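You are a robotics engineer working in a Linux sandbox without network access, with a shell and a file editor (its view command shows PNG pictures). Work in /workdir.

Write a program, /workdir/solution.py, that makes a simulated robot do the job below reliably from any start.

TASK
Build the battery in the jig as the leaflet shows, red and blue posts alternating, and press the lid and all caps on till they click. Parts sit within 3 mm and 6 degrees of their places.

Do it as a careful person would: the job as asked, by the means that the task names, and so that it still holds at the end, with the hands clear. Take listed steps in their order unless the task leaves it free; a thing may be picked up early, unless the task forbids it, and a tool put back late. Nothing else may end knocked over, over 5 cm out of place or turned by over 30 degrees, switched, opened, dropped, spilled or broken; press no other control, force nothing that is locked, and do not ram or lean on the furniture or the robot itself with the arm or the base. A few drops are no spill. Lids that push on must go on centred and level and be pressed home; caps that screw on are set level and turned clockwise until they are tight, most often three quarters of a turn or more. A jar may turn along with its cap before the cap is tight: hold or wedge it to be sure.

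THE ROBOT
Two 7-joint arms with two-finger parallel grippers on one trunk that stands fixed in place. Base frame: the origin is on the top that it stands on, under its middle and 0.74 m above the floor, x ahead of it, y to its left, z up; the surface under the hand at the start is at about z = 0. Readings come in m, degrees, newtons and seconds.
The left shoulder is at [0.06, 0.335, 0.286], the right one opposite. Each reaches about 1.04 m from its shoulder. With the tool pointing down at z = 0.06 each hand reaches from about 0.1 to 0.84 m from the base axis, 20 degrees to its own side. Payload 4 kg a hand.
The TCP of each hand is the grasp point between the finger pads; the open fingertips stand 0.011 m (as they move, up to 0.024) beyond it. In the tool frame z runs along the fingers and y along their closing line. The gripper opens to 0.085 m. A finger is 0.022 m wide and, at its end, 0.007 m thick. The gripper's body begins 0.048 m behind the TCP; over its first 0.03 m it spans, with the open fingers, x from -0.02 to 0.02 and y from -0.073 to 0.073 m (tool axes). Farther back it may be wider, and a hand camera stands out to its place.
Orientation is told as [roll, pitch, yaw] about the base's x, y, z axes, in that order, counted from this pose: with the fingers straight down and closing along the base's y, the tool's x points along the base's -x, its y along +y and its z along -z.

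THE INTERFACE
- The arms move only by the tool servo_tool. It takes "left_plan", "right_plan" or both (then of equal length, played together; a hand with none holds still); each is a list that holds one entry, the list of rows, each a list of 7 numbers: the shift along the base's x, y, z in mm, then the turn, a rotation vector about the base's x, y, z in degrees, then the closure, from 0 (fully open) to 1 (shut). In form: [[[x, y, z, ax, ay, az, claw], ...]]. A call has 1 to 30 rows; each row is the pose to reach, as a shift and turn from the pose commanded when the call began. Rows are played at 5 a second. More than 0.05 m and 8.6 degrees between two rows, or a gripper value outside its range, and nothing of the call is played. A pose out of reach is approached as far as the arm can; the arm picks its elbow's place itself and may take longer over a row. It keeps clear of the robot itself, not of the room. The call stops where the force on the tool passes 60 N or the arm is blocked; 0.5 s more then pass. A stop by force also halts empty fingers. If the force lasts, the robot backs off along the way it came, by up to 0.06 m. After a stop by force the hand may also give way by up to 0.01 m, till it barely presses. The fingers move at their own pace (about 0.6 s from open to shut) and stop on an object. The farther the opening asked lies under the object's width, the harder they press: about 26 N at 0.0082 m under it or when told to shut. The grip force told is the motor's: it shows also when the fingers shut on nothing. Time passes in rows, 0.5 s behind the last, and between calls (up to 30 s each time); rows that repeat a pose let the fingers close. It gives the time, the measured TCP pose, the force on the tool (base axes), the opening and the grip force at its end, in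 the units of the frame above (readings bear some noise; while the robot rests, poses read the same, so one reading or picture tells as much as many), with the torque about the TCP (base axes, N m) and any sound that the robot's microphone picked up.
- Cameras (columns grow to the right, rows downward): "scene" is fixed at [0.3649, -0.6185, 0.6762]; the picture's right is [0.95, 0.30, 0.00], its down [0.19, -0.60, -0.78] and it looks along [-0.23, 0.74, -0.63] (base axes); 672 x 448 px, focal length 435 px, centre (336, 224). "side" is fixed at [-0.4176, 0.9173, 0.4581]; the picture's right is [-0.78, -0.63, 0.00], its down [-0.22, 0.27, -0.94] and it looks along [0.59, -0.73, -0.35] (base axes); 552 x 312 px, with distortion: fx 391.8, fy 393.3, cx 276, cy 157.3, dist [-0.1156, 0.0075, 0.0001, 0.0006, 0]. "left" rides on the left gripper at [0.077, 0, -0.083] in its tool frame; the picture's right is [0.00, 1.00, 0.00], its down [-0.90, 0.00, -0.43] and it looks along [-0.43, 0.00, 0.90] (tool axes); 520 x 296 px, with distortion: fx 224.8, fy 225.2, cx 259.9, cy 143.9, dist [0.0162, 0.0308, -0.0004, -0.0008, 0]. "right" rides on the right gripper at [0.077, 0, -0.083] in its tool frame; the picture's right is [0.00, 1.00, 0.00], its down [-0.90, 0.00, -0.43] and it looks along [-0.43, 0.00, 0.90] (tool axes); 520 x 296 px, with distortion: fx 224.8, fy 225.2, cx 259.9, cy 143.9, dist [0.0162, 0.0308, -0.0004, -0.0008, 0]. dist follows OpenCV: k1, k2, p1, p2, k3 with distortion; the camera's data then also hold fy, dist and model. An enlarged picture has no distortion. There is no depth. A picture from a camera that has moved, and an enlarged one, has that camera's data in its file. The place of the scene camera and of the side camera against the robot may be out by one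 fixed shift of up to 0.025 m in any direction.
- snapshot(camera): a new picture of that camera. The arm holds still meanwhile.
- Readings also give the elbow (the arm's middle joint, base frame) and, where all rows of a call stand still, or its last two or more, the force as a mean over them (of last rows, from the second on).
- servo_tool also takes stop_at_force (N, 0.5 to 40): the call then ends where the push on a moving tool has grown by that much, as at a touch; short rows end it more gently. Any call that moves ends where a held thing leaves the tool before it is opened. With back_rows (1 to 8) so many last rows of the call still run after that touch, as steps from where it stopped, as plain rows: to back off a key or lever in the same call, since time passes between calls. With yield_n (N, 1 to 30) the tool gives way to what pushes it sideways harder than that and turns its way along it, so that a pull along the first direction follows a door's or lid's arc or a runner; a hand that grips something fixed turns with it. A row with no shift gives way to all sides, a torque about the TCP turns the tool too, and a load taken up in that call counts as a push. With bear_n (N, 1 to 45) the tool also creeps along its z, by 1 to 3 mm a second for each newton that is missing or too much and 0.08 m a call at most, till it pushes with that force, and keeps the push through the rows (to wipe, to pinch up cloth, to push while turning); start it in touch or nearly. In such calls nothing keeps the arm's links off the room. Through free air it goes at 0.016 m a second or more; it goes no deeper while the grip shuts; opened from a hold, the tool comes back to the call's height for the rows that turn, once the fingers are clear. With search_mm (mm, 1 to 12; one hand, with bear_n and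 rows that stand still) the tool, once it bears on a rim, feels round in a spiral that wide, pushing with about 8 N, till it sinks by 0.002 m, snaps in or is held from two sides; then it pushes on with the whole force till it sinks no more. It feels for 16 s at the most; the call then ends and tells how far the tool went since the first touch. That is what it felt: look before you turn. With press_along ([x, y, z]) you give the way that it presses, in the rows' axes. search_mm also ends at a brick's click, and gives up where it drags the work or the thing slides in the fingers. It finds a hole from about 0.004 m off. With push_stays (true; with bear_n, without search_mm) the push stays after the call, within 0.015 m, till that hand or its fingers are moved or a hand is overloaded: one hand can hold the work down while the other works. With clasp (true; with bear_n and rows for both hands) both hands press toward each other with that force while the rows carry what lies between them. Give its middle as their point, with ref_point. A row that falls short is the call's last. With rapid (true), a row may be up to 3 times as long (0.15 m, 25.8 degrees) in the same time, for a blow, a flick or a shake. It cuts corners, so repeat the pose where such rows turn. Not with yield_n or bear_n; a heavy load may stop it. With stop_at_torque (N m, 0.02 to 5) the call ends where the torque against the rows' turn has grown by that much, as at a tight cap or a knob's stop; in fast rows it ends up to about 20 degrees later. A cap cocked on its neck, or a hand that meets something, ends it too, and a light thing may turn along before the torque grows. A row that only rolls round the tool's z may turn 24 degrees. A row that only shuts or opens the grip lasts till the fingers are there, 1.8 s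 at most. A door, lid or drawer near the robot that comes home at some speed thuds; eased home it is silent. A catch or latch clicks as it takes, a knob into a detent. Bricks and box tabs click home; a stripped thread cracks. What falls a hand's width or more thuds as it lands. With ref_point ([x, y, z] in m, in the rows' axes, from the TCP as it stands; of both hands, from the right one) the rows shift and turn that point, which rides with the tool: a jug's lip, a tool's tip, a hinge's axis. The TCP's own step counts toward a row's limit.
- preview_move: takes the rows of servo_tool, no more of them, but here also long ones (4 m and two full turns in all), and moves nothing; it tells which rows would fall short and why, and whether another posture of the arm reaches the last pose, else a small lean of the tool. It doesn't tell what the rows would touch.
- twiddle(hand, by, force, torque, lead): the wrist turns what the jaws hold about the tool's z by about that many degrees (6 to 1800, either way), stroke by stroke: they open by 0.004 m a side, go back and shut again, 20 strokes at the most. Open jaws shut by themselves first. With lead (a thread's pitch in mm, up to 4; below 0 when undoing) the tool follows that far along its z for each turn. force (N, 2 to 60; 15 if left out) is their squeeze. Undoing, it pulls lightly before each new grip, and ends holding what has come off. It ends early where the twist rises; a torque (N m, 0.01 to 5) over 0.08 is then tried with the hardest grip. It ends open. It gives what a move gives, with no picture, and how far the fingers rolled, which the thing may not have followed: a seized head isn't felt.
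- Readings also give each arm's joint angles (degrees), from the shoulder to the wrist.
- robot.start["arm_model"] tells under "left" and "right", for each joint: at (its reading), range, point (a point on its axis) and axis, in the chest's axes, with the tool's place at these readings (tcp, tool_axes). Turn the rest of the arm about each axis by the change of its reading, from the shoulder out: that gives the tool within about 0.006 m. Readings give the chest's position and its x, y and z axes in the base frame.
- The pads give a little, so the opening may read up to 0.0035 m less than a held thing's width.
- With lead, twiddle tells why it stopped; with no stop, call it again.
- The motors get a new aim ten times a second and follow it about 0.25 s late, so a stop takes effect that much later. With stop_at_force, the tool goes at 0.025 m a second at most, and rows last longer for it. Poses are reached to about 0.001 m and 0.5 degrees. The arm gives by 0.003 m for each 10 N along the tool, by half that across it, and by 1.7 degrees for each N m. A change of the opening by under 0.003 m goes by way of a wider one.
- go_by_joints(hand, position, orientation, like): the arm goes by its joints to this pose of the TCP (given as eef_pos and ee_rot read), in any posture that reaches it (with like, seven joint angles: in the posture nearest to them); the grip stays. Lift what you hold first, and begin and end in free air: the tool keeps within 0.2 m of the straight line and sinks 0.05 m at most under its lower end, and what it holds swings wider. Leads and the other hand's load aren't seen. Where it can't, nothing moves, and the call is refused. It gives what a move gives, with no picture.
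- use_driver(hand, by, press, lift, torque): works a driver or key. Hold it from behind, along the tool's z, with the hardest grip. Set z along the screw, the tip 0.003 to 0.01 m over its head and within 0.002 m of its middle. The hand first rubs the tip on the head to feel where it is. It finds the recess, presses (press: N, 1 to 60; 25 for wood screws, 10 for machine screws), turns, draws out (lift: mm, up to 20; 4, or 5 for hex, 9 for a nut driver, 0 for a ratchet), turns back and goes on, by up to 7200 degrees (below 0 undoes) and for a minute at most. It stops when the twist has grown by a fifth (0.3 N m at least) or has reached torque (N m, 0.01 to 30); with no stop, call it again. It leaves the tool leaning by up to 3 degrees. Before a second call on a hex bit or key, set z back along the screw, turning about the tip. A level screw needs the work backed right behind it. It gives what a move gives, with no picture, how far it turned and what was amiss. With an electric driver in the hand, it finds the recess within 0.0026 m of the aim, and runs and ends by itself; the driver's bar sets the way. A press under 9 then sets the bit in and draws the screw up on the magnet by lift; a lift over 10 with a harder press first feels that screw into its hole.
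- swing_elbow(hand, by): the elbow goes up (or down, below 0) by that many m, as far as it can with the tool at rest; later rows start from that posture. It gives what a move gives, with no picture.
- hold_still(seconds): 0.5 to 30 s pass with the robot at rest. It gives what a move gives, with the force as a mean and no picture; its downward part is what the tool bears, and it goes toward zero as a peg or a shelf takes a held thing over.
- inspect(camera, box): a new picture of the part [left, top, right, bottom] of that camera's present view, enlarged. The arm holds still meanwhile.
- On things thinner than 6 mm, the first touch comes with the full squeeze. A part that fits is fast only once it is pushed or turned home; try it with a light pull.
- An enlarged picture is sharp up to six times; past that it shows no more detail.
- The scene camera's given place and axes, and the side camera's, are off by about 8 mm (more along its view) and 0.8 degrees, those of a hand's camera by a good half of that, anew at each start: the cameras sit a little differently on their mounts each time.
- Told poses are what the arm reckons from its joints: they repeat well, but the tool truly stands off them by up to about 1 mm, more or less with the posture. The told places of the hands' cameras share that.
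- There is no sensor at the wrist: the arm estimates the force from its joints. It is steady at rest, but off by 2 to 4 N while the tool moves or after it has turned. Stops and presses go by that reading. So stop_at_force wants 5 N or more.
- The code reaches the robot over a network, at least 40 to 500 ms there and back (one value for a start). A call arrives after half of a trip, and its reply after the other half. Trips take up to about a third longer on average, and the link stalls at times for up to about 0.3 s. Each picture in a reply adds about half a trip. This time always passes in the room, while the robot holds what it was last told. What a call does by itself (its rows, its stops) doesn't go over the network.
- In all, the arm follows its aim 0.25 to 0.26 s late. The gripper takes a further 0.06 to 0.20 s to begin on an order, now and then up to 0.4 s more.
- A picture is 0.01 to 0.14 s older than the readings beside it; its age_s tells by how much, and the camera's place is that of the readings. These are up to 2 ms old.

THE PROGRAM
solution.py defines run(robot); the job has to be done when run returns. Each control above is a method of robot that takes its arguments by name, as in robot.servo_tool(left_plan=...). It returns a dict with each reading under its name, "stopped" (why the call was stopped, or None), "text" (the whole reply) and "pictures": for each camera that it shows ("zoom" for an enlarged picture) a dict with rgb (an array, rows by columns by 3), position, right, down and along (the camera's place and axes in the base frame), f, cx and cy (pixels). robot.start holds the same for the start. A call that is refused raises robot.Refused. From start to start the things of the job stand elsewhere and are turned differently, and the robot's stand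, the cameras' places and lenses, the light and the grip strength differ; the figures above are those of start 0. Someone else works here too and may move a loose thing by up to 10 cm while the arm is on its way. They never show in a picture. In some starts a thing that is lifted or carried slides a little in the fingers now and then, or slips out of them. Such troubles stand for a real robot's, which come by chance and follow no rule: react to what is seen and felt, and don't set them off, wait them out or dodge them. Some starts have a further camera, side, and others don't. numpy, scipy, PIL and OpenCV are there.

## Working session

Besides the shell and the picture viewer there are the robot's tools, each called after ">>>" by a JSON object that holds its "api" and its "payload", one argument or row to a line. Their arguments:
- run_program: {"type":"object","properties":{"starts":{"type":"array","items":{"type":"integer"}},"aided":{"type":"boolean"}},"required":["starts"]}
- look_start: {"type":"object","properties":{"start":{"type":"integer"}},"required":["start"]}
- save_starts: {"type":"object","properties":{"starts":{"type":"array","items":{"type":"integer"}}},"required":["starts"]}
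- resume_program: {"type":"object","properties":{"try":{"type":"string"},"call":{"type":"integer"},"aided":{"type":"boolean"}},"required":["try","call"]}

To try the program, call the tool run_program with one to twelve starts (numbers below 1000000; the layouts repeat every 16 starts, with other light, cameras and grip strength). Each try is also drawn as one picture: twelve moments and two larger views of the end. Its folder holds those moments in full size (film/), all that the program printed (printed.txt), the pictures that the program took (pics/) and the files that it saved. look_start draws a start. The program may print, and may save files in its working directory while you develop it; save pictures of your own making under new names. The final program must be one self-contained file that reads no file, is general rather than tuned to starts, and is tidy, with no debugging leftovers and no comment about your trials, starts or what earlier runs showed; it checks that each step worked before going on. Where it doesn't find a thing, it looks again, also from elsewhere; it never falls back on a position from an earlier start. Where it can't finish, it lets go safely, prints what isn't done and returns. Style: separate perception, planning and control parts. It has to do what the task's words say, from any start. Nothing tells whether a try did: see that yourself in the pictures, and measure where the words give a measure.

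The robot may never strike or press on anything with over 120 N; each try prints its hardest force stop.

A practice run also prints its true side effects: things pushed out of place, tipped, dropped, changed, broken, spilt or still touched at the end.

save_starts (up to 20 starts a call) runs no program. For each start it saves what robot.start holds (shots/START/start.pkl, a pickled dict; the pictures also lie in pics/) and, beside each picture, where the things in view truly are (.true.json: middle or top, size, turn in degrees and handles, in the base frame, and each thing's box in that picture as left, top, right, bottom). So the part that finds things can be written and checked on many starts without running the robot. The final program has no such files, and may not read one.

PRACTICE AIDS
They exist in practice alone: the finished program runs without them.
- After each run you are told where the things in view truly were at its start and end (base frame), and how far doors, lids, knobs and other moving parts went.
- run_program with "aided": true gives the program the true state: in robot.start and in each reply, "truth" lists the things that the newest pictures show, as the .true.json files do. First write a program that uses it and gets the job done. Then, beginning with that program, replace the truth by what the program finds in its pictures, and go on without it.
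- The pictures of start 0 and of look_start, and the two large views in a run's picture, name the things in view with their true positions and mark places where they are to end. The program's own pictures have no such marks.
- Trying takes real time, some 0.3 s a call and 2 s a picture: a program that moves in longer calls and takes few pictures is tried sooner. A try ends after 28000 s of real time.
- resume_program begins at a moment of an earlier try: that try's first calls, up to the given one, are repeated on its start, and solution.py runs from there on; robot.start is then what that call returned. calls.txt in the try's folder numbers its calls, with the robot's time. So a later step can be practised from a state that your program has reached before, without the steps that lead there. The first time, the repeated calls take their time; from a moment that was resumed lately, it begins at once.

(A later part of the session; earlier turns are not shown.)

```bash
cd /workdir && ls src dev && wc -l src/* && cat src/d_planning.py
```

```text
dev:
__pycache__
a.png
b.png
c.png
chk.py
fit0.py
he004.pkl
he006.pkl
k0.py
lg.sh
limit.py
m1.py
m2.py
m3.py
m4.py
m5.py
m6.py
off.py
p_click.py
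pm.py
probe.py
scenes0.png
scenes1.png
scenes2.png
scenes3.png
selfc.py
sheet.py
sub.py
t1.py
t10.py
t11.py
t12.py
t13.py
t14.py
t15.py
t16.py
t17.py
t18.py
t19.py
t2.py
t20.py
t21.py
t22.py
t23.py
t24.py
t25.py
t26.py
t27.py
t28.py
t29.py
t3.py
t4.py
t5.py
t6.py
t7.py
t8.py
t9.py
wrap.py
xlib.py

src:
a_geometry.py
b_models.py
c_perception.py
d_planning.py
e_control.py
f_job.py
   286 src/a_geometry.py
   305 src/b_models.py
   497 src/c_perception.py
   408 src/d_planning.py
   268 src/e_control.py
   410 src/f_job.py
  2174 total
# ======================================================================================================
# Planning
# ======================================================================================================

class Chain:
    """One arm with its elbow at the top. A posture lists azimuth, shoulder, elbow, twist, bend and roll."""

    UPPER, FORE, HAND = 0.4208, 0.3143, 0.3095
    LOW = np.array([-165, 2, 15, -120, 12, -184])
    HIGH = np.array([165, 115, 142, 120, 112, 184])
    PACE = np.array([30, 30, 40, 45, 45, 45])

    def __init__(self, shoulder):
        self.shoulder = shoulder
        self.outward = np.sign(shoulder[1])
        self.column = placed(frame(shoulder * [1, 1, 0]), COLUMN)
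        stations = itertools.product(range(-112, 113, 14), (0.22, 0.32, 0.42, 0.52, 0.62), (0.16, 0.25, 0.35), (0, 25),
                                     range(-150, 151, 60))
        lattice = self.hovering(*np.array(list(stations)).T)
        self.viewpoints = lattice[self.slack(self.posture(lattice)) > 10]

    def hovering(self, azimuth, radius, height, lean=0.0, roll=0.0):
        """Tool poses round the arm's base; without a roll the camera is on the outer side."""
        return (frame(self.shoulder * [1, 1, 0]) @ turn('z', azimuth) @ shift(radius, 0, height)
                @ turn('z', roll) @ turn('x', 180) @ turn('y', lean))

    def parked(self, roll=0.0):
        return self.hovering(60 * self.outward, 0.46, 0.35, roll=roll)

    def posture(self, tool, near_roll=0.0):
        wrist = tool[..., :3, 3] - self.HAND * tool[..., :3, 2] - self.shoulder
        fold = (norm(wrist) ** 2 - self.UPPER ** 2 - self.FORE ** 2) / (2 * self.UPPER * self.FORE)
        elbow = np.arccos(np.clip(fold, -1, 1))
        shoulder = (np.arctan2(norm(wrist[..., :2]), wrist[..., 2])
                    - np.arctan2(self.FORE * np.sin(elbow), self.UPPER + self.FORE * np.cos(elbow)))
        azimuth = np.arctan2(wrist[..., 1], wrist[..., 0])
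        hand = turn('y', -np.degrees(shoulder + elbow)) @ turn('z', -np.degrees(azimuth)) @ tool
        twist = np.arctan2(hand[..., 1, 2], hand[..., 0, 2])
        bend = np.arccos(np.clip(hand[..., 2, 2], -1, 1))
        roll = np.radians(near_roll + wrap(np.degrees(np.arctan2(-hand[..., 2, 1], hand[..., 2, 0])) - near_roll))
        return np.degrees(np.stack([azimuth, shoulder, elbow, twist, bend, roll], -1))

    def forward(self, posture):
        """The elbow's place and the tool's pose."""
        azimuth, shoulder, elbow, twist, bend, roll = np.moveaxis(posture, -1, 0)
        upper = frame(self.shoulder) @ turn('z', azimuth) @ turn('y', shoulder) @ shift(z=self.UPPER)
        fore = upper @ turn('y', elbow) @ shift(z=self.FORE)
        tool = fore @ turn('z', twist) @ turn('y', bend) @ shift(z=self.HAND) @ turn('z', roll + 180)
        return upper[..., :3, 3], tool

    def slack(self, posture):
        return np.minimum(posture - self.LOW, self.HIGH - posture).min(-1)

    def seconds(self, a, b):
        return norm((a - b) / self.PACE)

    def links(self, elbow, tool):
        wrist = tool[..., :3, 3] - self.HAND * tool[..., :3, 2]
        return together(rod(self.shoulder, elbow, 0.06), rod(elbow, wrist, 0.052))

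    def body(self, tool, hand, elbow=None):
        elbow = self.forward(self.posture(tool))[0] if elbow is None else elbow
        return np.concatenate([self.column, self.links(elbow, tool), placed(tool, hand)])


class Space:
    """The room that one arm has among the obstacles, with its posture and the poses at which it has failed."""

    ROOMY = 0.035
    CRUISE = (0.07, 0.14)

    def __init__(self, chain, obstacles, hazards, now, shunned):
        self.chain, self.obstacles, self.hazards, self.now, self.shunned = chain, obstacles, hazards, now, shunned

    def clearance(self, tools, hand, far, slack=0.0):
        """How far the arm keeps from everything at each tool pose; below zero where it cannot be."""
        postures = self.chain.posture(tools)
        hand = placed(tools, hand)
        links = self.chain.links(self.chain.forward(postures)[0], tools)
        least = np.where(self.chain.slack(postures) > slack, bounds(hand)[0][..., 2].min(1), -1.0)
        able = least > 0
        least[able] = np.minimum(gaps(hand[able], np.concatenate([self.obstacles, self.chain.column]), far),
                                 gaps(links[able], self.obstacles, far))
        return least

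    def shunning(self, tools):
        """For each tool pose a cost for the arm's failures near it."""
        failed = np.reshape(self.shunned, (-1, 1, 4, 4))
        return 8 * np.maximum(1 - distance(tools, failed) / 0.1 - turn_between(tools, failed) / 30, 0).sum(0)

    def leg(self, a, b, step):
        return self.chain.forward(np.linspace(a, b, int(np.abs(b - a).max() / step) + 3))[1]

    def leg_cost(self, a, b, hand, allowed):
        tools = self.leg(a, b, 2.0)[1:-1]
        clear = self.clearance(tools, hand, self.ROOMY, -np.inf)
        if clear.min() < allowed:
            return np.inf
        boxes = placed(tools, hand)
        height, load = bounds(boxes)[0][..., 2].min(1), boxes[:, len(OPEN_HAND):]
        risk = 25 * (1 - clear / self.ROOMY) ** 2 + 8 * np.maximum(1 - height / self.CRUISE[0], 0)
        if load.size:
            risk += 30 * np.maximum(height - self.CRUISE[1], 0) + 6 * (gaps(load, self.hazards, MM) < 0)
        return 0.2 + self.chain.seconds(a, b) * (1 + risk.mean())

    def waypoints(self, posture):
        """Postures over one end of a way, and high ones all round the arm's base."""
        chain, end = self.chain, self.chain.forward(posture)[1]
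        away = unit((end[:3, 3] - chain.shoulder) * [1, 1, 0])
        poses = [moved(end, up * UP + out * away)
                 for up in (0.0, 0.04, 0.09, 0.16, 0.26) for out in (-0.07, 0.0, 0.07) if up or out]
        poses += [end @ shift(z=-back) for back in (0.05, 0.11, 0.17)]
        for radius, height in ((0.32, 0.2), (0.33, 0.25), (0.38, 0.36)):
            poses += list(chain.hovering(np.arange(-100, 101, 25), radius, height, roll=-posture[5]))
        postures = chain.posture(np.array(poses), posture[5])
        return postures[chain.slack(postures) > min(chain.slack(posture) - 3, 0)]

    def explore(self, ends, hand, allowed):
        """Postures along some clear way between two, found by growing a tree from each; none if these do not meet."""
        chain, random, trees = self.chain, np.random.default_rng(0), [[[end]] for end in ends]
        for _ in range(1500):
            aim = trees[0][random.integers(len(trees[0]))][-1] + random.normal(0, random.uniform(3, 50), 6)
            aim = np.clip(aim, chain.LOW, chain.HIGH)
            for tree in trees:
                branch = tree[chain.seconds(np.array([branch[-1] for branch in tree]), aim).argmin()]
                postures = np.linspace(branch[-1], aim, int(np.abs(aim - branch[-1]).max() / 0.7) + 3)
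                wanted = np.minimum(allowed + 0.01 * chain.seconds(postures, branch[0]), 0.008)
                clear = self.clearance(chain.forward(postures)[1], hand, 0.01, -np.inf) > wanted
                aim = postures[-1 if clear.all() else int(0.7 * clear.argmin())]
                tree.append([*branch, aim])
            if clear.all():
                return np.array(trees[0][-1][1:] + trees[1][-1][1:])
            trees.reverse()
        return np.zeros((0, 6))

    def cheapest(self, nodes, hand, allowed):
        """The best way from the first posture to the second by way of the others, or None."""
        costs = 0.2 + self.chain.seconds(nodes[:, None], nodes[None])
        known = set()
        while True:
            total, towards = dijkstra(costs, indices=1, return_predecessors=True)
            if not np.isfinite(total[0]):
                return None
            legs = [(0, towards[0])]
            while legs[-1][1] != 1:
                legs.append((legs[-1][1], towards[legs[-1][1]]))
            if known.issuperset(legs):
                return np.concatenate([self.leg(nodes[a], nodes[b], 0.5) for a, b in legs])
            for a, b in set(legs) - known:
                costs[a, b] = costs[b, a] = self.leg_cost(nodes[a], nodes[b], hand, allowed)
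                known |= {(a, b), (b, a)}

    def route(self, goal, hand):
        """Closely spaced tool poses along a clear way, or None."""
        ends = [self.now, self.chain.posture(goal)]
        nodes = np.concatenate([ends, *map(self.waypoints, ends)])
        clear = self.clearance(self.chain.forward(nodes)[1], hand, self.ROOMY, -np.inf)
        allowed = np.clip(clear[:2].min() - MM, -0.02, 0)
        nodes = nodes[(clear > 0) | (np.arange(len(nodes)) < 2)]
        way = self.cheapest(nodes, hand, allowed)
        if way is None and clear[:2].min() > allowed:
            return self.cheapest(np.concatenate([nodes, self.explore(ends, hand, allowed)]), hand, allowed)
        return way


# ---- Where to look from -------------------------------------------------------------------------------

@dataclass(eq=False)
class Target:
    """A place that is to be seen from several sides; a camera that is named is to be turned well between views.

    A lead is a target at a coloured spot, which may belong to a part of some kinds.
    """

    point: np.ndarray
    radius: float
    wanted: int = 3
    camera: Camera = None
    spot: Spot = None
    kinds: list = None
    views: list = field(default_factory=list)

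    def worth(self, camera, lenses):
        sight = lenses[:, :3, 3] - self.point
        novelty = np.full(len(lenses), float(self.camera in (None, camera)))
        for view in self.views:
            novelty = np.minimum(novelty, turn_between(lenses, view.pose) / 110 if self.camera
                                 else angle_between(sight, view.eye - self.point) / 35)
        return (novelty > 0.45) * (angle_between(sight, UP) < 55) * (novelty * np.minimum(0.33 / norm(sight), 1)) ** 2


def best_viewpoint(space, camera, targets, boxes):
    """The value and the tool pose of the arm's best next view, and the targets that it shows."""
    chain, points = space.chain, np.array([target.point for target in targets])
    tools, lenses = chain.viewpoints, camera.lens(chain.viewpoints)
    pixels, depth = camera.pixels(tools, points)
    margin = (np.array([target.radius for target in targets]) * 0.8 * camera.focal / depth)[..., None]
    gains = np.stack([target.worth(camera, lenses) for target in targets], 1)
    gains *= space.shunning(tools)[:, None] == 0
    gains *= ((pixels > margin) & (pixels < camera.size * [1, 0.72] - margin)).all(-1)
    efforts = 4 + chain.seconds(chain.posture(tools), space.now)
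    probes = (points[:, None] + np.array([[0, 0, 8], [7, 0, 4], [-7, 0, 4], [0, 7, 4], [0, -7, 4]]) * MM).reshape(-1, 3)
    best = (0.0, None, [])
    for tried, k in enumerate(np.argsort(-gains.sum(1) / efforts)):
        if gains[k].sum() / efforts[k] <= best[0] * (1 + tried / 200):
            break
        hiding = np.concatenate([boxes, chain.body(tools[k], FINGERS)])
        share = 1 - blocked(probes, lenses[k, :3, 3], hiding).any(0).reshape(len(points), -1).mean(1)
        gain = gains[k] * (share > 0.7) * share ** 5
        if gain.sum() / efforts[k] > best[0] and space.clearance(tools[[k]], OPEN_HAND, 0.03)[0] > 0.02:
            best = (gain.sum() / efforts[k], tools[k], [t for t, g in zip(targets, gain) if g > 0.3 * gain.max()])
    return best


# ---- How to hold a part, and where to take it ---------------------------------------------------------

BACK = shift(z=-0.05)
HOVER, LEAST_LIFT = 0.02, 0.008
SPARES = np.array([6, 4.5, 3, 1.5]) * MM


@dataclass
class Grips:
    """Ways to hold a part: the tool's poses in the part's frame, with the fingers' widths and the costs."""

    poses: np.ndarray
    widths: np.ndarray
    costs: np.ndarray = 0.0


@functools.cache
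def grips_for(kind, step=15):
    """The grips that put enough of the pads on a part and keep the rest of the hand off it."""
    spin, lean, flip, side, depth = np.array(list(itertools.product(
        range(0, 15, step) if kind.round else [0], range(-180, 180, step), [0] if len(kind.spins) > 1 else [0, 180],
        (0, -4, 4, -8, 8), (-1, 1, 3.5, 8)))).T
    found = []
    for pinch in kind.pinches:
        tip = fingertip(pinch.width)
        tools = turn('y', 180 + lean) @ turn('z', flip) @ shift(side * MM, 0, depth * MM - tip)
        patch = np.mgrid[-1:1:9j, 0:1, -1:1:15j].reshape(3, -1).T * [pinch.patch[0], 0, pinch.patch[1]] * MM
        x, _, z = ((patch - tools[:, None, :3, 3]) @ tools[:, :3, :3]).T
        covered = ((np.abs(x) < 10 * MM) & (z < tip - 0.5 * MM)).mean(0)
        tools = turn('z', spin) @ pinch.pose @ tools
        hands = placed(tools @ shift(z=1.5 * MM), hand_boxes(pinch.width + 5 * MM, 0.0))
        good = (covered > 0.3) & (gaps(hands, kind.boxes, MM) > 0)
        costs = pinch.cost - 4 * np.log(covered + 1e-9) + 0.05 * np.abs(side)
        found.append((tools[good], np.full(good.sum(), pinch.width), costs[good]))
    return Grips(*map(np.concatenate, zip(*found)))


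def pokes(point, leans):
    """The ways to set the shut fingertips down on a point."""
    yaw, lean, roll = np.array(list(itertools.product(range(0, 360, 15), leans, range(0, 360, 90)))).T
    tools = turn('z', yaw) @ turn('x', 180 + lean) @ turn('z', roll)
    touching = np.sign(-tools[:, 2, :3].round(3)) * [8 * MM, 7 * MM, fingertip(0)]
    return Grips(moved(tools @ frame(-touching), point + MM * UP), np.zeros(len(tools)), lean / 5)


def finger_spare(space, tool, width):
    """How far the fingers can open on each side of a part."""
    clear = space.clearance(np.array([tool] * len(SPARES)), hand_boxes(width, SPARES), 1.5 * MM)
    return SPARES[np.argmax(clear > clear[-1] - 0.2 * MM)]


def slight_change(space, planned, tool):
    """Whether a corrected tool pose is near the planned one and still leaves room for the wrist."""
    room = space.clearance(np.array([tool, tool @ BACK]), OPEN_HAND[len(FINGERS):], MM, -5)
    return distance(planned, tool) < 7 * MM and turn_between(planned, tool) < 8 and room.min() > -4 * MM


def needed_lift(kind, pose):
    return LEAST_LIFT if kind.lowest(pose) < MM else kind.rise + HOVER


def free_lift(space, tool, hand, part):
    """How far the hand is to take a part straight up."""
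    lifts = np.linspace(needed_lift(part.kind, part.pose), part.kind.rise + HOVER, 6)
    clear = space.clearance(moved(tool, lifts[:, None] * UP), hand, 6 * MM)
    return lifts[np.argmin(np.r_[clear > clear[0] - 0.5 * MM, False]) - 1]


def rate(space, kind, pose, grips):
    """For each grip the cost of taking or leaving a part at a pose, and the tool's best pose for that."""
    chain, every = space.chain, pose @ kind.spins[:, None] @ grips.poses
    spin, grip = np.nonzero(every[..., 2, 2] < -0.2)
    for retreat, lift in ((np.eye(4), 0), (BACK, 0), (np.eye(4), needed_lift(kind, pose))):
        free = space.clearance(moved(every[spin, grip] @ retreat, lift * UP),
                               hand_boxes(grips.widths, SPARES[-1])[grip], 0.1 * MM) > 0
        spin, grip = spin[free], grip[free]
    tools, wide = every[spin, grip], hand_boxes(grips.widths, SPARES[1])[grip]
    postures, hands = chain.posture(tools), placed(tools, wide)
    overhang = norm((apply(pose, kind.shape.middle) - (tools @ shift(z=0.02))[:, :3, 3])[:, :2])
    costs = np.full(every.shape[:2], np.inf)
    costs[spin, grip] = (
        1.2 * (angle_between(tools[:, :3, 2], -UP) / 45) ** 2
        + (angle_between(tools[:, :3, 2] - 0.6 * tools[:, :3, 0], -UP) / 65) ** 4
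        + 3 * np.maximum(1 - chain.slack(postures) / 12, 0) ** 2
        + 0.08 * chain.seconds(postures, space.now)
        + 2.5 * (gaps(hands[:, :len(FINGERS)], space.obstacles, 0.1 * MM) < 0)
        + 2 * (1 - gaps(hands[:, len(FINGERS):], space.obstacles, 0.008) / 0.008)
        + 2 * (1 - gaps(hands[:, -1:], space.obstacles, 0.04) / 0.04) ** 2
        + 5 * (1 - gaps(hands, chain.column, 0.015) / 0.015) ** 2
        + 0.3 * np.maximum(-chain.outward * postures[:, 0] - 115, 0)
        + 300 * np.maximum(overhang - 0.015, 0)
        + space.shunning(tools))
    return costs.min(0), every[costs.argmin(0), np.arange(len(grips.poses))]


def roomy_places(kind, bench, spaces):
    """Places of the bench where a part can be set down, by either arm or both."""
    known = np.array(bench.haunts)
    x, y = np.mgrid[0.1:0.5:0.02, known[:, 1].min():known[:, 1].max():0.02].reshape(2, -1)
    points = np.c_[x, y, 0 * x]
    obstacles = np.concatenate([spaces[0].obstacles, spaces[0].chain.column])
    funnel = together(rod(points, points + 0.03 * UP, 0.0), rod(points + 0.13 * UP, points + 0.2 * UP, 0.06))
    room = np.minimum(gaps(funnel[:, :1], obstacles, 0.07), gaps(funnel[:, 1:], obstacles, 0.07))
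    awkward = np.array([np.maximum(np.abs(norm((points - space.chain.shoulder)[:, :2]) - 0.4) - 0.08, 0) ** 2
                        for space in spaces])
    best = {np.argmax(room - cost) for cost in (*awkward, awkward.max(0))}
    return [points[k] for k in sorted(best) if room[k] > kind.shape.radius / 2]


def resting_poses(kind, bench, spaces):
    """The poses in which a part can be set down for a new grip."""
    poses = np.array([level(point + 4 * MM * UP, yaw) @ rest
                      for point in roomy_places(kind, bench, spaces) for rest in kind.rests
                      for yaw in ([0] if kind.round and abs(rest[2, 2]) > 0.9 else range(0, 360, 45))])
    poses = poses.reshape(-1, 4, 4)
    return poses[gaps(placed(poses, kind.boxes), spaces[0].obstacles, 4 * MM) > 3 * MM]


@dataclass
class Move:
    """One arm's next visit: the tool's pose there, and the fingers' width on the part."""

    cost: float
    arm: int = None
    tool: np.ndarray = None
    width: float = None
    part: Thing = None


def best_move(spaces, part, grips, onward=lambda space, grips: 0.0):
    """The cheapest grip on a part as it lies, given what the grips of an arm will cost from then on."""
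    moves = [Move(np.inf)]
    for arm, space in enumerate(spaces):
        costs, tools = rate(space, part.kind, part.pose, grips)
        able = np.isfinite(costs)
        if able.any():
            costs, widths = (costs + grips.costs)[able], grips.widths[able]
            costs += onward(space, Grips(grips.poses[able], widths))
            moves.append(Move(costs.min(), arm, tools[able][costs.argmin()], widths[costs.argmin()], part))
    return min(moves, key=lambda move: move.cost)


def best_press(spaces, part):
    """The cheapest way to press a part home."""
    return best_move(spaces, part, pokes(np.multiply(part.kind.button, MM), (0, 10, 20)))


def best_drag(spaces, part):
    """The cheapest way to slide a part towards the open under a fingertip: the move, and the shift."""
    slides, obstacles = 0.035 * ALL_ROUND[:, :3, 0], np.concatenate([spaces[0].obstacles, spaces[0].chain.column])
    free = np.all([gaps(placed(moved(part.pose, share * slides + 2 * MM * UP), part.kind.boxes), obstacles, MM) > -MM
                   for share in (0.3, 0.6, 1)], axis=0)
    ends = part.middle + slides
    room = sum(gaps(together(rod(ends + up * UP, ends + (up + MM) * UP, 0.0)), obstacles, 0.04 + up / 2)
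               for up in (0, 0.04, 0.1))
    top = np.r_[part.middle[:2], 2 * part.middle[2] - part.kind.lowest(part.pose)]
    offers = [(Move(np.inf), None)]
    for ahead, (rank, slide) in itertools.product((0, 4, 8), enumerate(slides[free][np.argsort(-room[free])][:8])):
        ways = pokes(top + ahead * MM * unit(slide), range(0, 61, 6))
        for arm, space in enumerate(spaces):
            able = np.ones(len(ways.poses), bool)
            for retreat, share in itertools.product((np.eye(4), BACK), (0, 1)):
                able[able] = space.clearance(moved(ways.poses[able] @ retreat, share * slide), SHUT_HAND, MM) > 0
            seconds = space.chain.seconds(space.chain.posture(ways.poses), space.now)
            costs = np.where(able, ways.costs + seconds + space.shunning(ways.poses) + 2 * rank + 3 * ahead, np.inf)
            offers.append((Move(costs.min(), arm, ways.poses[costs.argmin()], 0.0, part), slide))
    return min(offers, key=lambda offer: offer[0].cost)


class Ways:
    """The cheapest ways to bring parts of a kind to the first of some poses, if need be by way of the others."""

    NEW_GRIP = 3.0

    def __init__(self, kind, poses, spaces):
        self.kind, self.poses, self.remaining = kind, poses, np.zeros(1)
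        if len(poses) > 1:
            grips = grips_for(kind)
            tables = np.array([[rate(space, kind, pose, grips)[0] for space in spaces] for pose in poses])
            carries = np.array([(table + tables + grips.costs).min((1, 2)) for table in tables])
            self.remaining = dijkstra(carries + self.NEW_GRIP, indices=0)

    def onward(self, space, grips):
        return np.min([rate(space, self.kind, pose, grips)[0] + remaining
                       for pose, remaining in zip(self.poses, self.remaining) if np.isfinite(remaining)], axis=0)

    def places(self, space, hold, width):
        """For a held part and each pose: the cost of leaving it there, the pose's number, and the tool's pose."""
        grip = Grips(inverse(hold)[None], np.array([width]))
        offers = []
        for k, pose in enumerate(self.poses):
            (cost,), (tool,) = rate(space, self.kind, moved(pose, 2 * MM * UP), grip)
            offers.append((cost + self.remaining[k], k, moved(tool, -2 * MM * UP)))
        return offers
```

```bash
cd /workdir && cat src/e_control.py
```

```text
# ======================================================================================================
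# Control
# ======================================================================================================

FINGERS_DOWN = np.diag([-1.0, 1.0, -1.0])
CLICKS = {'snap': 1, 'click': 1, 'pop': -1}


class Trouble(Exception):
    """A step did not go as planned."""


class Lost(Trouble):
    """A part is not where it was believed to be."""

    def __init__(self, part, how):
        super().__init__(f'a {part.kind.name} {how}')
        self.part = part


class Arm:
    """The motions and readings of one arm. Its strain is how far the commanded place lies beyond the measured one."""

    def __init__(self, robot, side):
        self.robot, self.side = robot, side
        axes = robot.start['arm_model'][side]['point']
        self.chain = Chain(np.add(robot.start['chest position'], [*axes[0][:2], axes[1][2]]))
        self.opening = OPEN
        self.load, self.hold = None, None
        self.shunned, self.clicks = [], 0
        self.read(robot.start)
        self.camera = Camera(robot.start['pictures'][side], self.tool)

    def read(self, reply):
        position, angles, elbow, self.joints, self.force, self.width = (
            reply[f'{self.side}_{name}']
            for name in ('eef_pos', 'ee_rot', 'elbow', 'joint angles', 'ft_force', 'grip_width'))
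        self.tool = frame(position, Rotation.from_euler('xyz', angles, degrees=True).as_matrix() @ FINGERS_DOWN)
        self.elbow, self.strain = np.array(elbow), np.zeros(3)
        self.clicks += sum(value * str(reply.get('heard')).count(sound) for sound, value in CLICKS.items())
        return reply

    @property
    def posture(self):
        return self.chain.posture(self.tool, self.chain.outward * self.joints[6] / 2)

    def hand(self):
        """The boxes of the hand and of what it holds, in the tool's frame."""
        boxes = hand_boxes(min(self.width, OPEN), 0.0)
        return np.concatenate([boxes, placed(self.hold, self.load.kind.boxes)]) if self.load else boxes

    def body(self, pieces=None):
        return self.chain.body(self.tool, self.hand()[:pieces], self.elbow)

    def play(self, poses, **options):
        turns = Rotation.from_matrix(poses[:, :3, :3] @ self.tool[:3, :3].T).as_rotvec(degrees=True)
        closure = max(1 - self.opening / OPEN, 0)
        rows = np.c_[(poses[:, :3, 3] - self.tool[:3, 3] - self.strain) / MM, turns, np.full(len(poses), closure)]
        reply = self.read(self.robot.servo_tool(**{f'{self.side}_plan': [rows.tolist()]}, **options))
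        if 'stop_at_force' in options and not reply['stopped'] and norm(self.force) > 10:
            self.strain = poses[-1, :3, 3] - self.tool[:3, 3]
        if self.load and 'left the tool' in str(reply['stopped']):
            self.read(self.robot.hold_still(seconds=0.5))
        if self.load:
            self.load.pose = self.tool @ self.hold
            if self.width < 3 * MM:
                part, self.load = self.load, None
                raise Lost(part, 'has slipped out of the fingers')
        return reply

    def follow(self, way):
        """Moves along closely spaced poses, with a gentle start and end."""
        stride = 0.035 if self.load else 0.044
        effort = np.r_[0, np.cumsum(np.maximum(distance(way[1:], way[:-1]) / stride,
                                               turn_between(way[1:], way[:-1]) / 7.5) + 1e-9)]
        ends = np.linspace(0, effort[-1], int(effort[-1] / 22) + 2)
        for first, last in zip(ends, ends[1:]):
            count = int(last - first) + 1
            marks = first + (last - first) * np.r_[(np.arange(count) + 0.5) / count, 1, 1]
            reply = self.play(way[np.minimum(np.searchsorted(effort, marks), len(way) - 1)])
            if reply['stopped'] or 'out of reach' in reply['text']:
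                raise Trouble(f"the {self.side} arm was held up: {reply['stopped'] or 'out of reach'}")
            if last < ends[-1]:
                self.raise_elbow()

    def glide(self, pose):
        self.follow(between(self.tool, pose, np.linspace(0, 1, 200)))

    def feel(self, *poses, force=6.0, then_down=0.0):
        """Moves slowly through some poses, and on downwards more slowly still. Tells whether a touch ended that."""
        rows = []
        for a, b in zip((self.tool, *poses), poses):
            count = min(int(distance(a, b) / (5 * MM) + turn_between(a, b) / 4) + 1, 16 // len(poses))
            rows += list(between(a, b, np.arange(1, count + 1) / count))
        last = rows[-1] if rows else self.tool
        rows += [moved(last, -down * UP) for down in np.linspace(0, then_down, int(then_down / (1.6 * MM)) + 2)[1:]]
        reply = self.play(np.array(rows), stop_at_force=force)
        if 'out of reach' in reply['text']:
            raise Trouble(f'the {self.side} arm cannot reach that far')
        return bool(reply['stopped'])

    def push(self, force):
        """Bears down, from a touch, so slowly that the force (N) is hardly overshot."""
        depths = np.linspace(0, 0.012 + 0.4 * MM * force, 31)[1:, None]
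        self.play(moved(self.tool, -depths * UP), stop_at_force=min(force, 40))

    def feel_round(self, force):
        """Bears down and feels round for the hole or the post."""
        self.play(np.array([self.tool] * 3), bear_n=force, search_mm=4, press_along=[0, 0, -1])

    def set_fingers(self, opening):
        self.opening = opening
        self.play(np.array([self.tool] * 2))

    def let_go(self, opening):
        self.load = None
        self.set_fingers(opening)

    def set_down(self):
        """Lowers what the hand holds till it bears, lets go of it and draws back."""
        while not self.feel(moved(self.tool, -0.06 * UP)):
            if self.tool[2, 3] < 0:
                raise Trouble('there is nothing to set the part down on')
        self.let_go(self.width + 0.015)
        self.glide(self.tool @ BACK @ BACK)

    def raise_elbow(self, beyond=30):
        """Brings the elbow back to the top where it has wandered."""
        if abs(self.joints[2]) > beyond and self.posture[1] > 8:
            with contextlib.suppress(self.robot.Refused):
                self.read(self.robot.swing_elbow(hand=self.side, by=0.3))

    def unwind(self, pose):
        """Goes by the joints to the standard posture for a pose."""
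        posture, sense = self.chain.posture(pose), self.chain.outward
        like = np.insert(posture * [-sense, 1, 1, sense, 1, sense], 2, 0.0)
        angles = Rotation.from_matrix(pose[:3, :3] @ FINGERS_DOWN).as_euler('xyz', degrees=True)
        self.read(self.robot.go_by_joints(hand=self.side, position=pose[:3, 3].tolist(),
                                          orientation=angles.tolist(), like=like.tolist()))

    def picture(self, point=None, radius=None):
        """The hand camera's whole view, or the part of it round a point."""
        half = middle = self.camera.size / 2
        if point is not None:
            (pixel,), (depth,) = self.camera.pixels(self.tool, point[None])
            ratio = norm(point - self.camera.lens(self.tool)[:3, 3]) / depth
            half = middle * np.clip(radius * ratio * self.camera.focal / depth / middle[1], 1 / 6, 1)
            middle = np.clip(pixel, half, self.camera.size - half)
        corners = np.rint(np.r_[middle - half, middle + half]).astype(int)
        return self.robot.inspect(camera=self.side, box=corners.tolist())['pictures']['zoom']


class Pilot:
    """Moves the two arms round the things on the bench and round each other."""

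    HIGH = 0.36

    def __init__(self, robot, bench):
        self.robot, self.bench = robot, bench
        self.arms = [Arm(robot, 'left'), Arm(robot, 'right')]
        self.busy = self.arms[0]

    @property
    def clicks(self):
        """How many parts have been heard to click home and not to come loose again."""
        return sum(arm.clicks for arm in self.arms)

    def other(self, arm):
        return self.arms[arm is self.arms[0]]

    def space(self, arm, *without, parked=True):
        """The arm's room, with the other arm parked or as it stands."""
        other = self.other(arm)
        berth = other.chain.parked()
        body = other.chain.body(berth, OPEN_HAND) if parked and distance(other.tool, berth) > 0.01 else other.body()
        obstacles = np.concatenate([self.bench.boxes(arm.load, other.load, *without), self.bench.fence(), body])
        return Space(arm.chain, obstacles, self.bench.hazards(), arm.posture, arm.shunned)

    def spaces(self, *without):
        return [self.space(arm, *without) for arm in self.arms]

    def get_ready(self):
        for arm in self.arms:
            if arm.tool[2, 3] < self.HIGH:
                arm.glide(moved(arm.tool, (self.HIGH - arm.tool[2, 3]) * UP))
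            if arm.joints[1] > 0:
                arm.raise_elbow()
        for arm in self.arms:
            if abs(arm.joints[2]) > 30 or arm.chain.slack(arm.posture) < 0:
                arm.unwind(arm.chain.parked(-arm.chain.outward * np.clip(arm.joints[6], -120, 120)))

    def go(self, arm, goal):
        for last_try in (False, True):
            way = self.space(arm, parked=False).route(goal, arm.hand())
            if way is None and arm.tool[2, 3] < self.HIGH / 2:
                arm.feel(arm.tool @ BACK)
            if way is None:
                raise Trouble(f'the {arm.side} arm finds no way')
            try:
                arm.follow(way)
                return arm.raise_elbow()
            except Trouble as trouble:
                if last_try or 'out of reach' not in str(trouble):
                    raise
                arm.raise_elbow(beyond=5)

    def park(self, arm):
        goal = arm.chain.parked(-np.clip(arm.posture[5], -150, 150))
        if distance(arm.tool, goal) > 0.01:
            self.go(arm, goal)

    def travel(self, arm, goal):
        """Takes an arm to a pose; the other one first parks if it is anywhere near the way."""
        chain, other = arm.chain, self.other(arm)
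        elbows, tools = chain.forward(np.linspace(arm.posture, chain.posture(goal), 12))
        swept = np.concatenate([chain.links(elbows, tools), placed(tools, arm.hand())], 1)
        if gaps(swept, other.body()[len(COLUMN):], 0.15).min() < 0.15:
            self.park(other)
        self.busy = arm
        self.go(arm, goal)

    def reach_viewpoint(self, arm, tool):
        """Takes an open hand to a pose. Tells whether it got there."""
        arm.opening = OPEN
        with contextlib.suppress(Trouble), self.visit(arm, tool, tool):
            return True
        return False

    @contextlib.contextmanager
    def visit(self, arm, tool, start):
        """Takes an arm to the start of its work at a tool pose. On trouble it draws back there and shuns that pose."""
        arrived = False
        try:
            self.travel(arm, start)
            arrived = True
            yield
        except Trouble as trouble:
            if not isinstance(trouble, Lost):
                arm.shunned.append(tool)
            if arrived and distance(arm.tool, start) > 5 * MM:
                arm.glide(start)
            raise

    def set_aside(self, arm):
        """Sets down a part, however it is held, at a roomy place if the arm gets to one. Gives the part."""
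        part, space = arm.load, self.space(arm)
        tools = np.reshape([moved(ALL_ROUND @ frame(rotation=FINGERS_DOWN), point + 0.14 * UP)
                            for point in roomy_places(part.kind, self.bench, [space])], (-1, 4, 4))
        tools = tools[space.clearance(tools, arm.hand(), 0.02) > 0.01]
        with contextlib.suppress(Trouble):
            if len(tools):
                self.travel(arm, tools[arm.chain.seconds(arm.chain.posture(tools), space.now).argmin()])
        if arm.load:
            arm.set_down()
        return part

    def withdraw(self):
        """Sets down whatever is still held and takes the hands away."""
        for arm in sorted(self.arms, key=lambda arm: arm is not self.busy):
            with contextlib.suppress(Trouble, self.robot.Refused):
                if arm.load:
                    self.set_aside(arm)
            with contextlib.suppress(Trouble, self.robot.Refused):
                self.park(arm)

    def look(self, arm, point=None, radius=None):
        robot = np.concatenate([arm.body(len(FINGERS)), self.other(arm).body()])
        return View(arm.picture(point, radius), arm.camera, arm.tool, robot)
```

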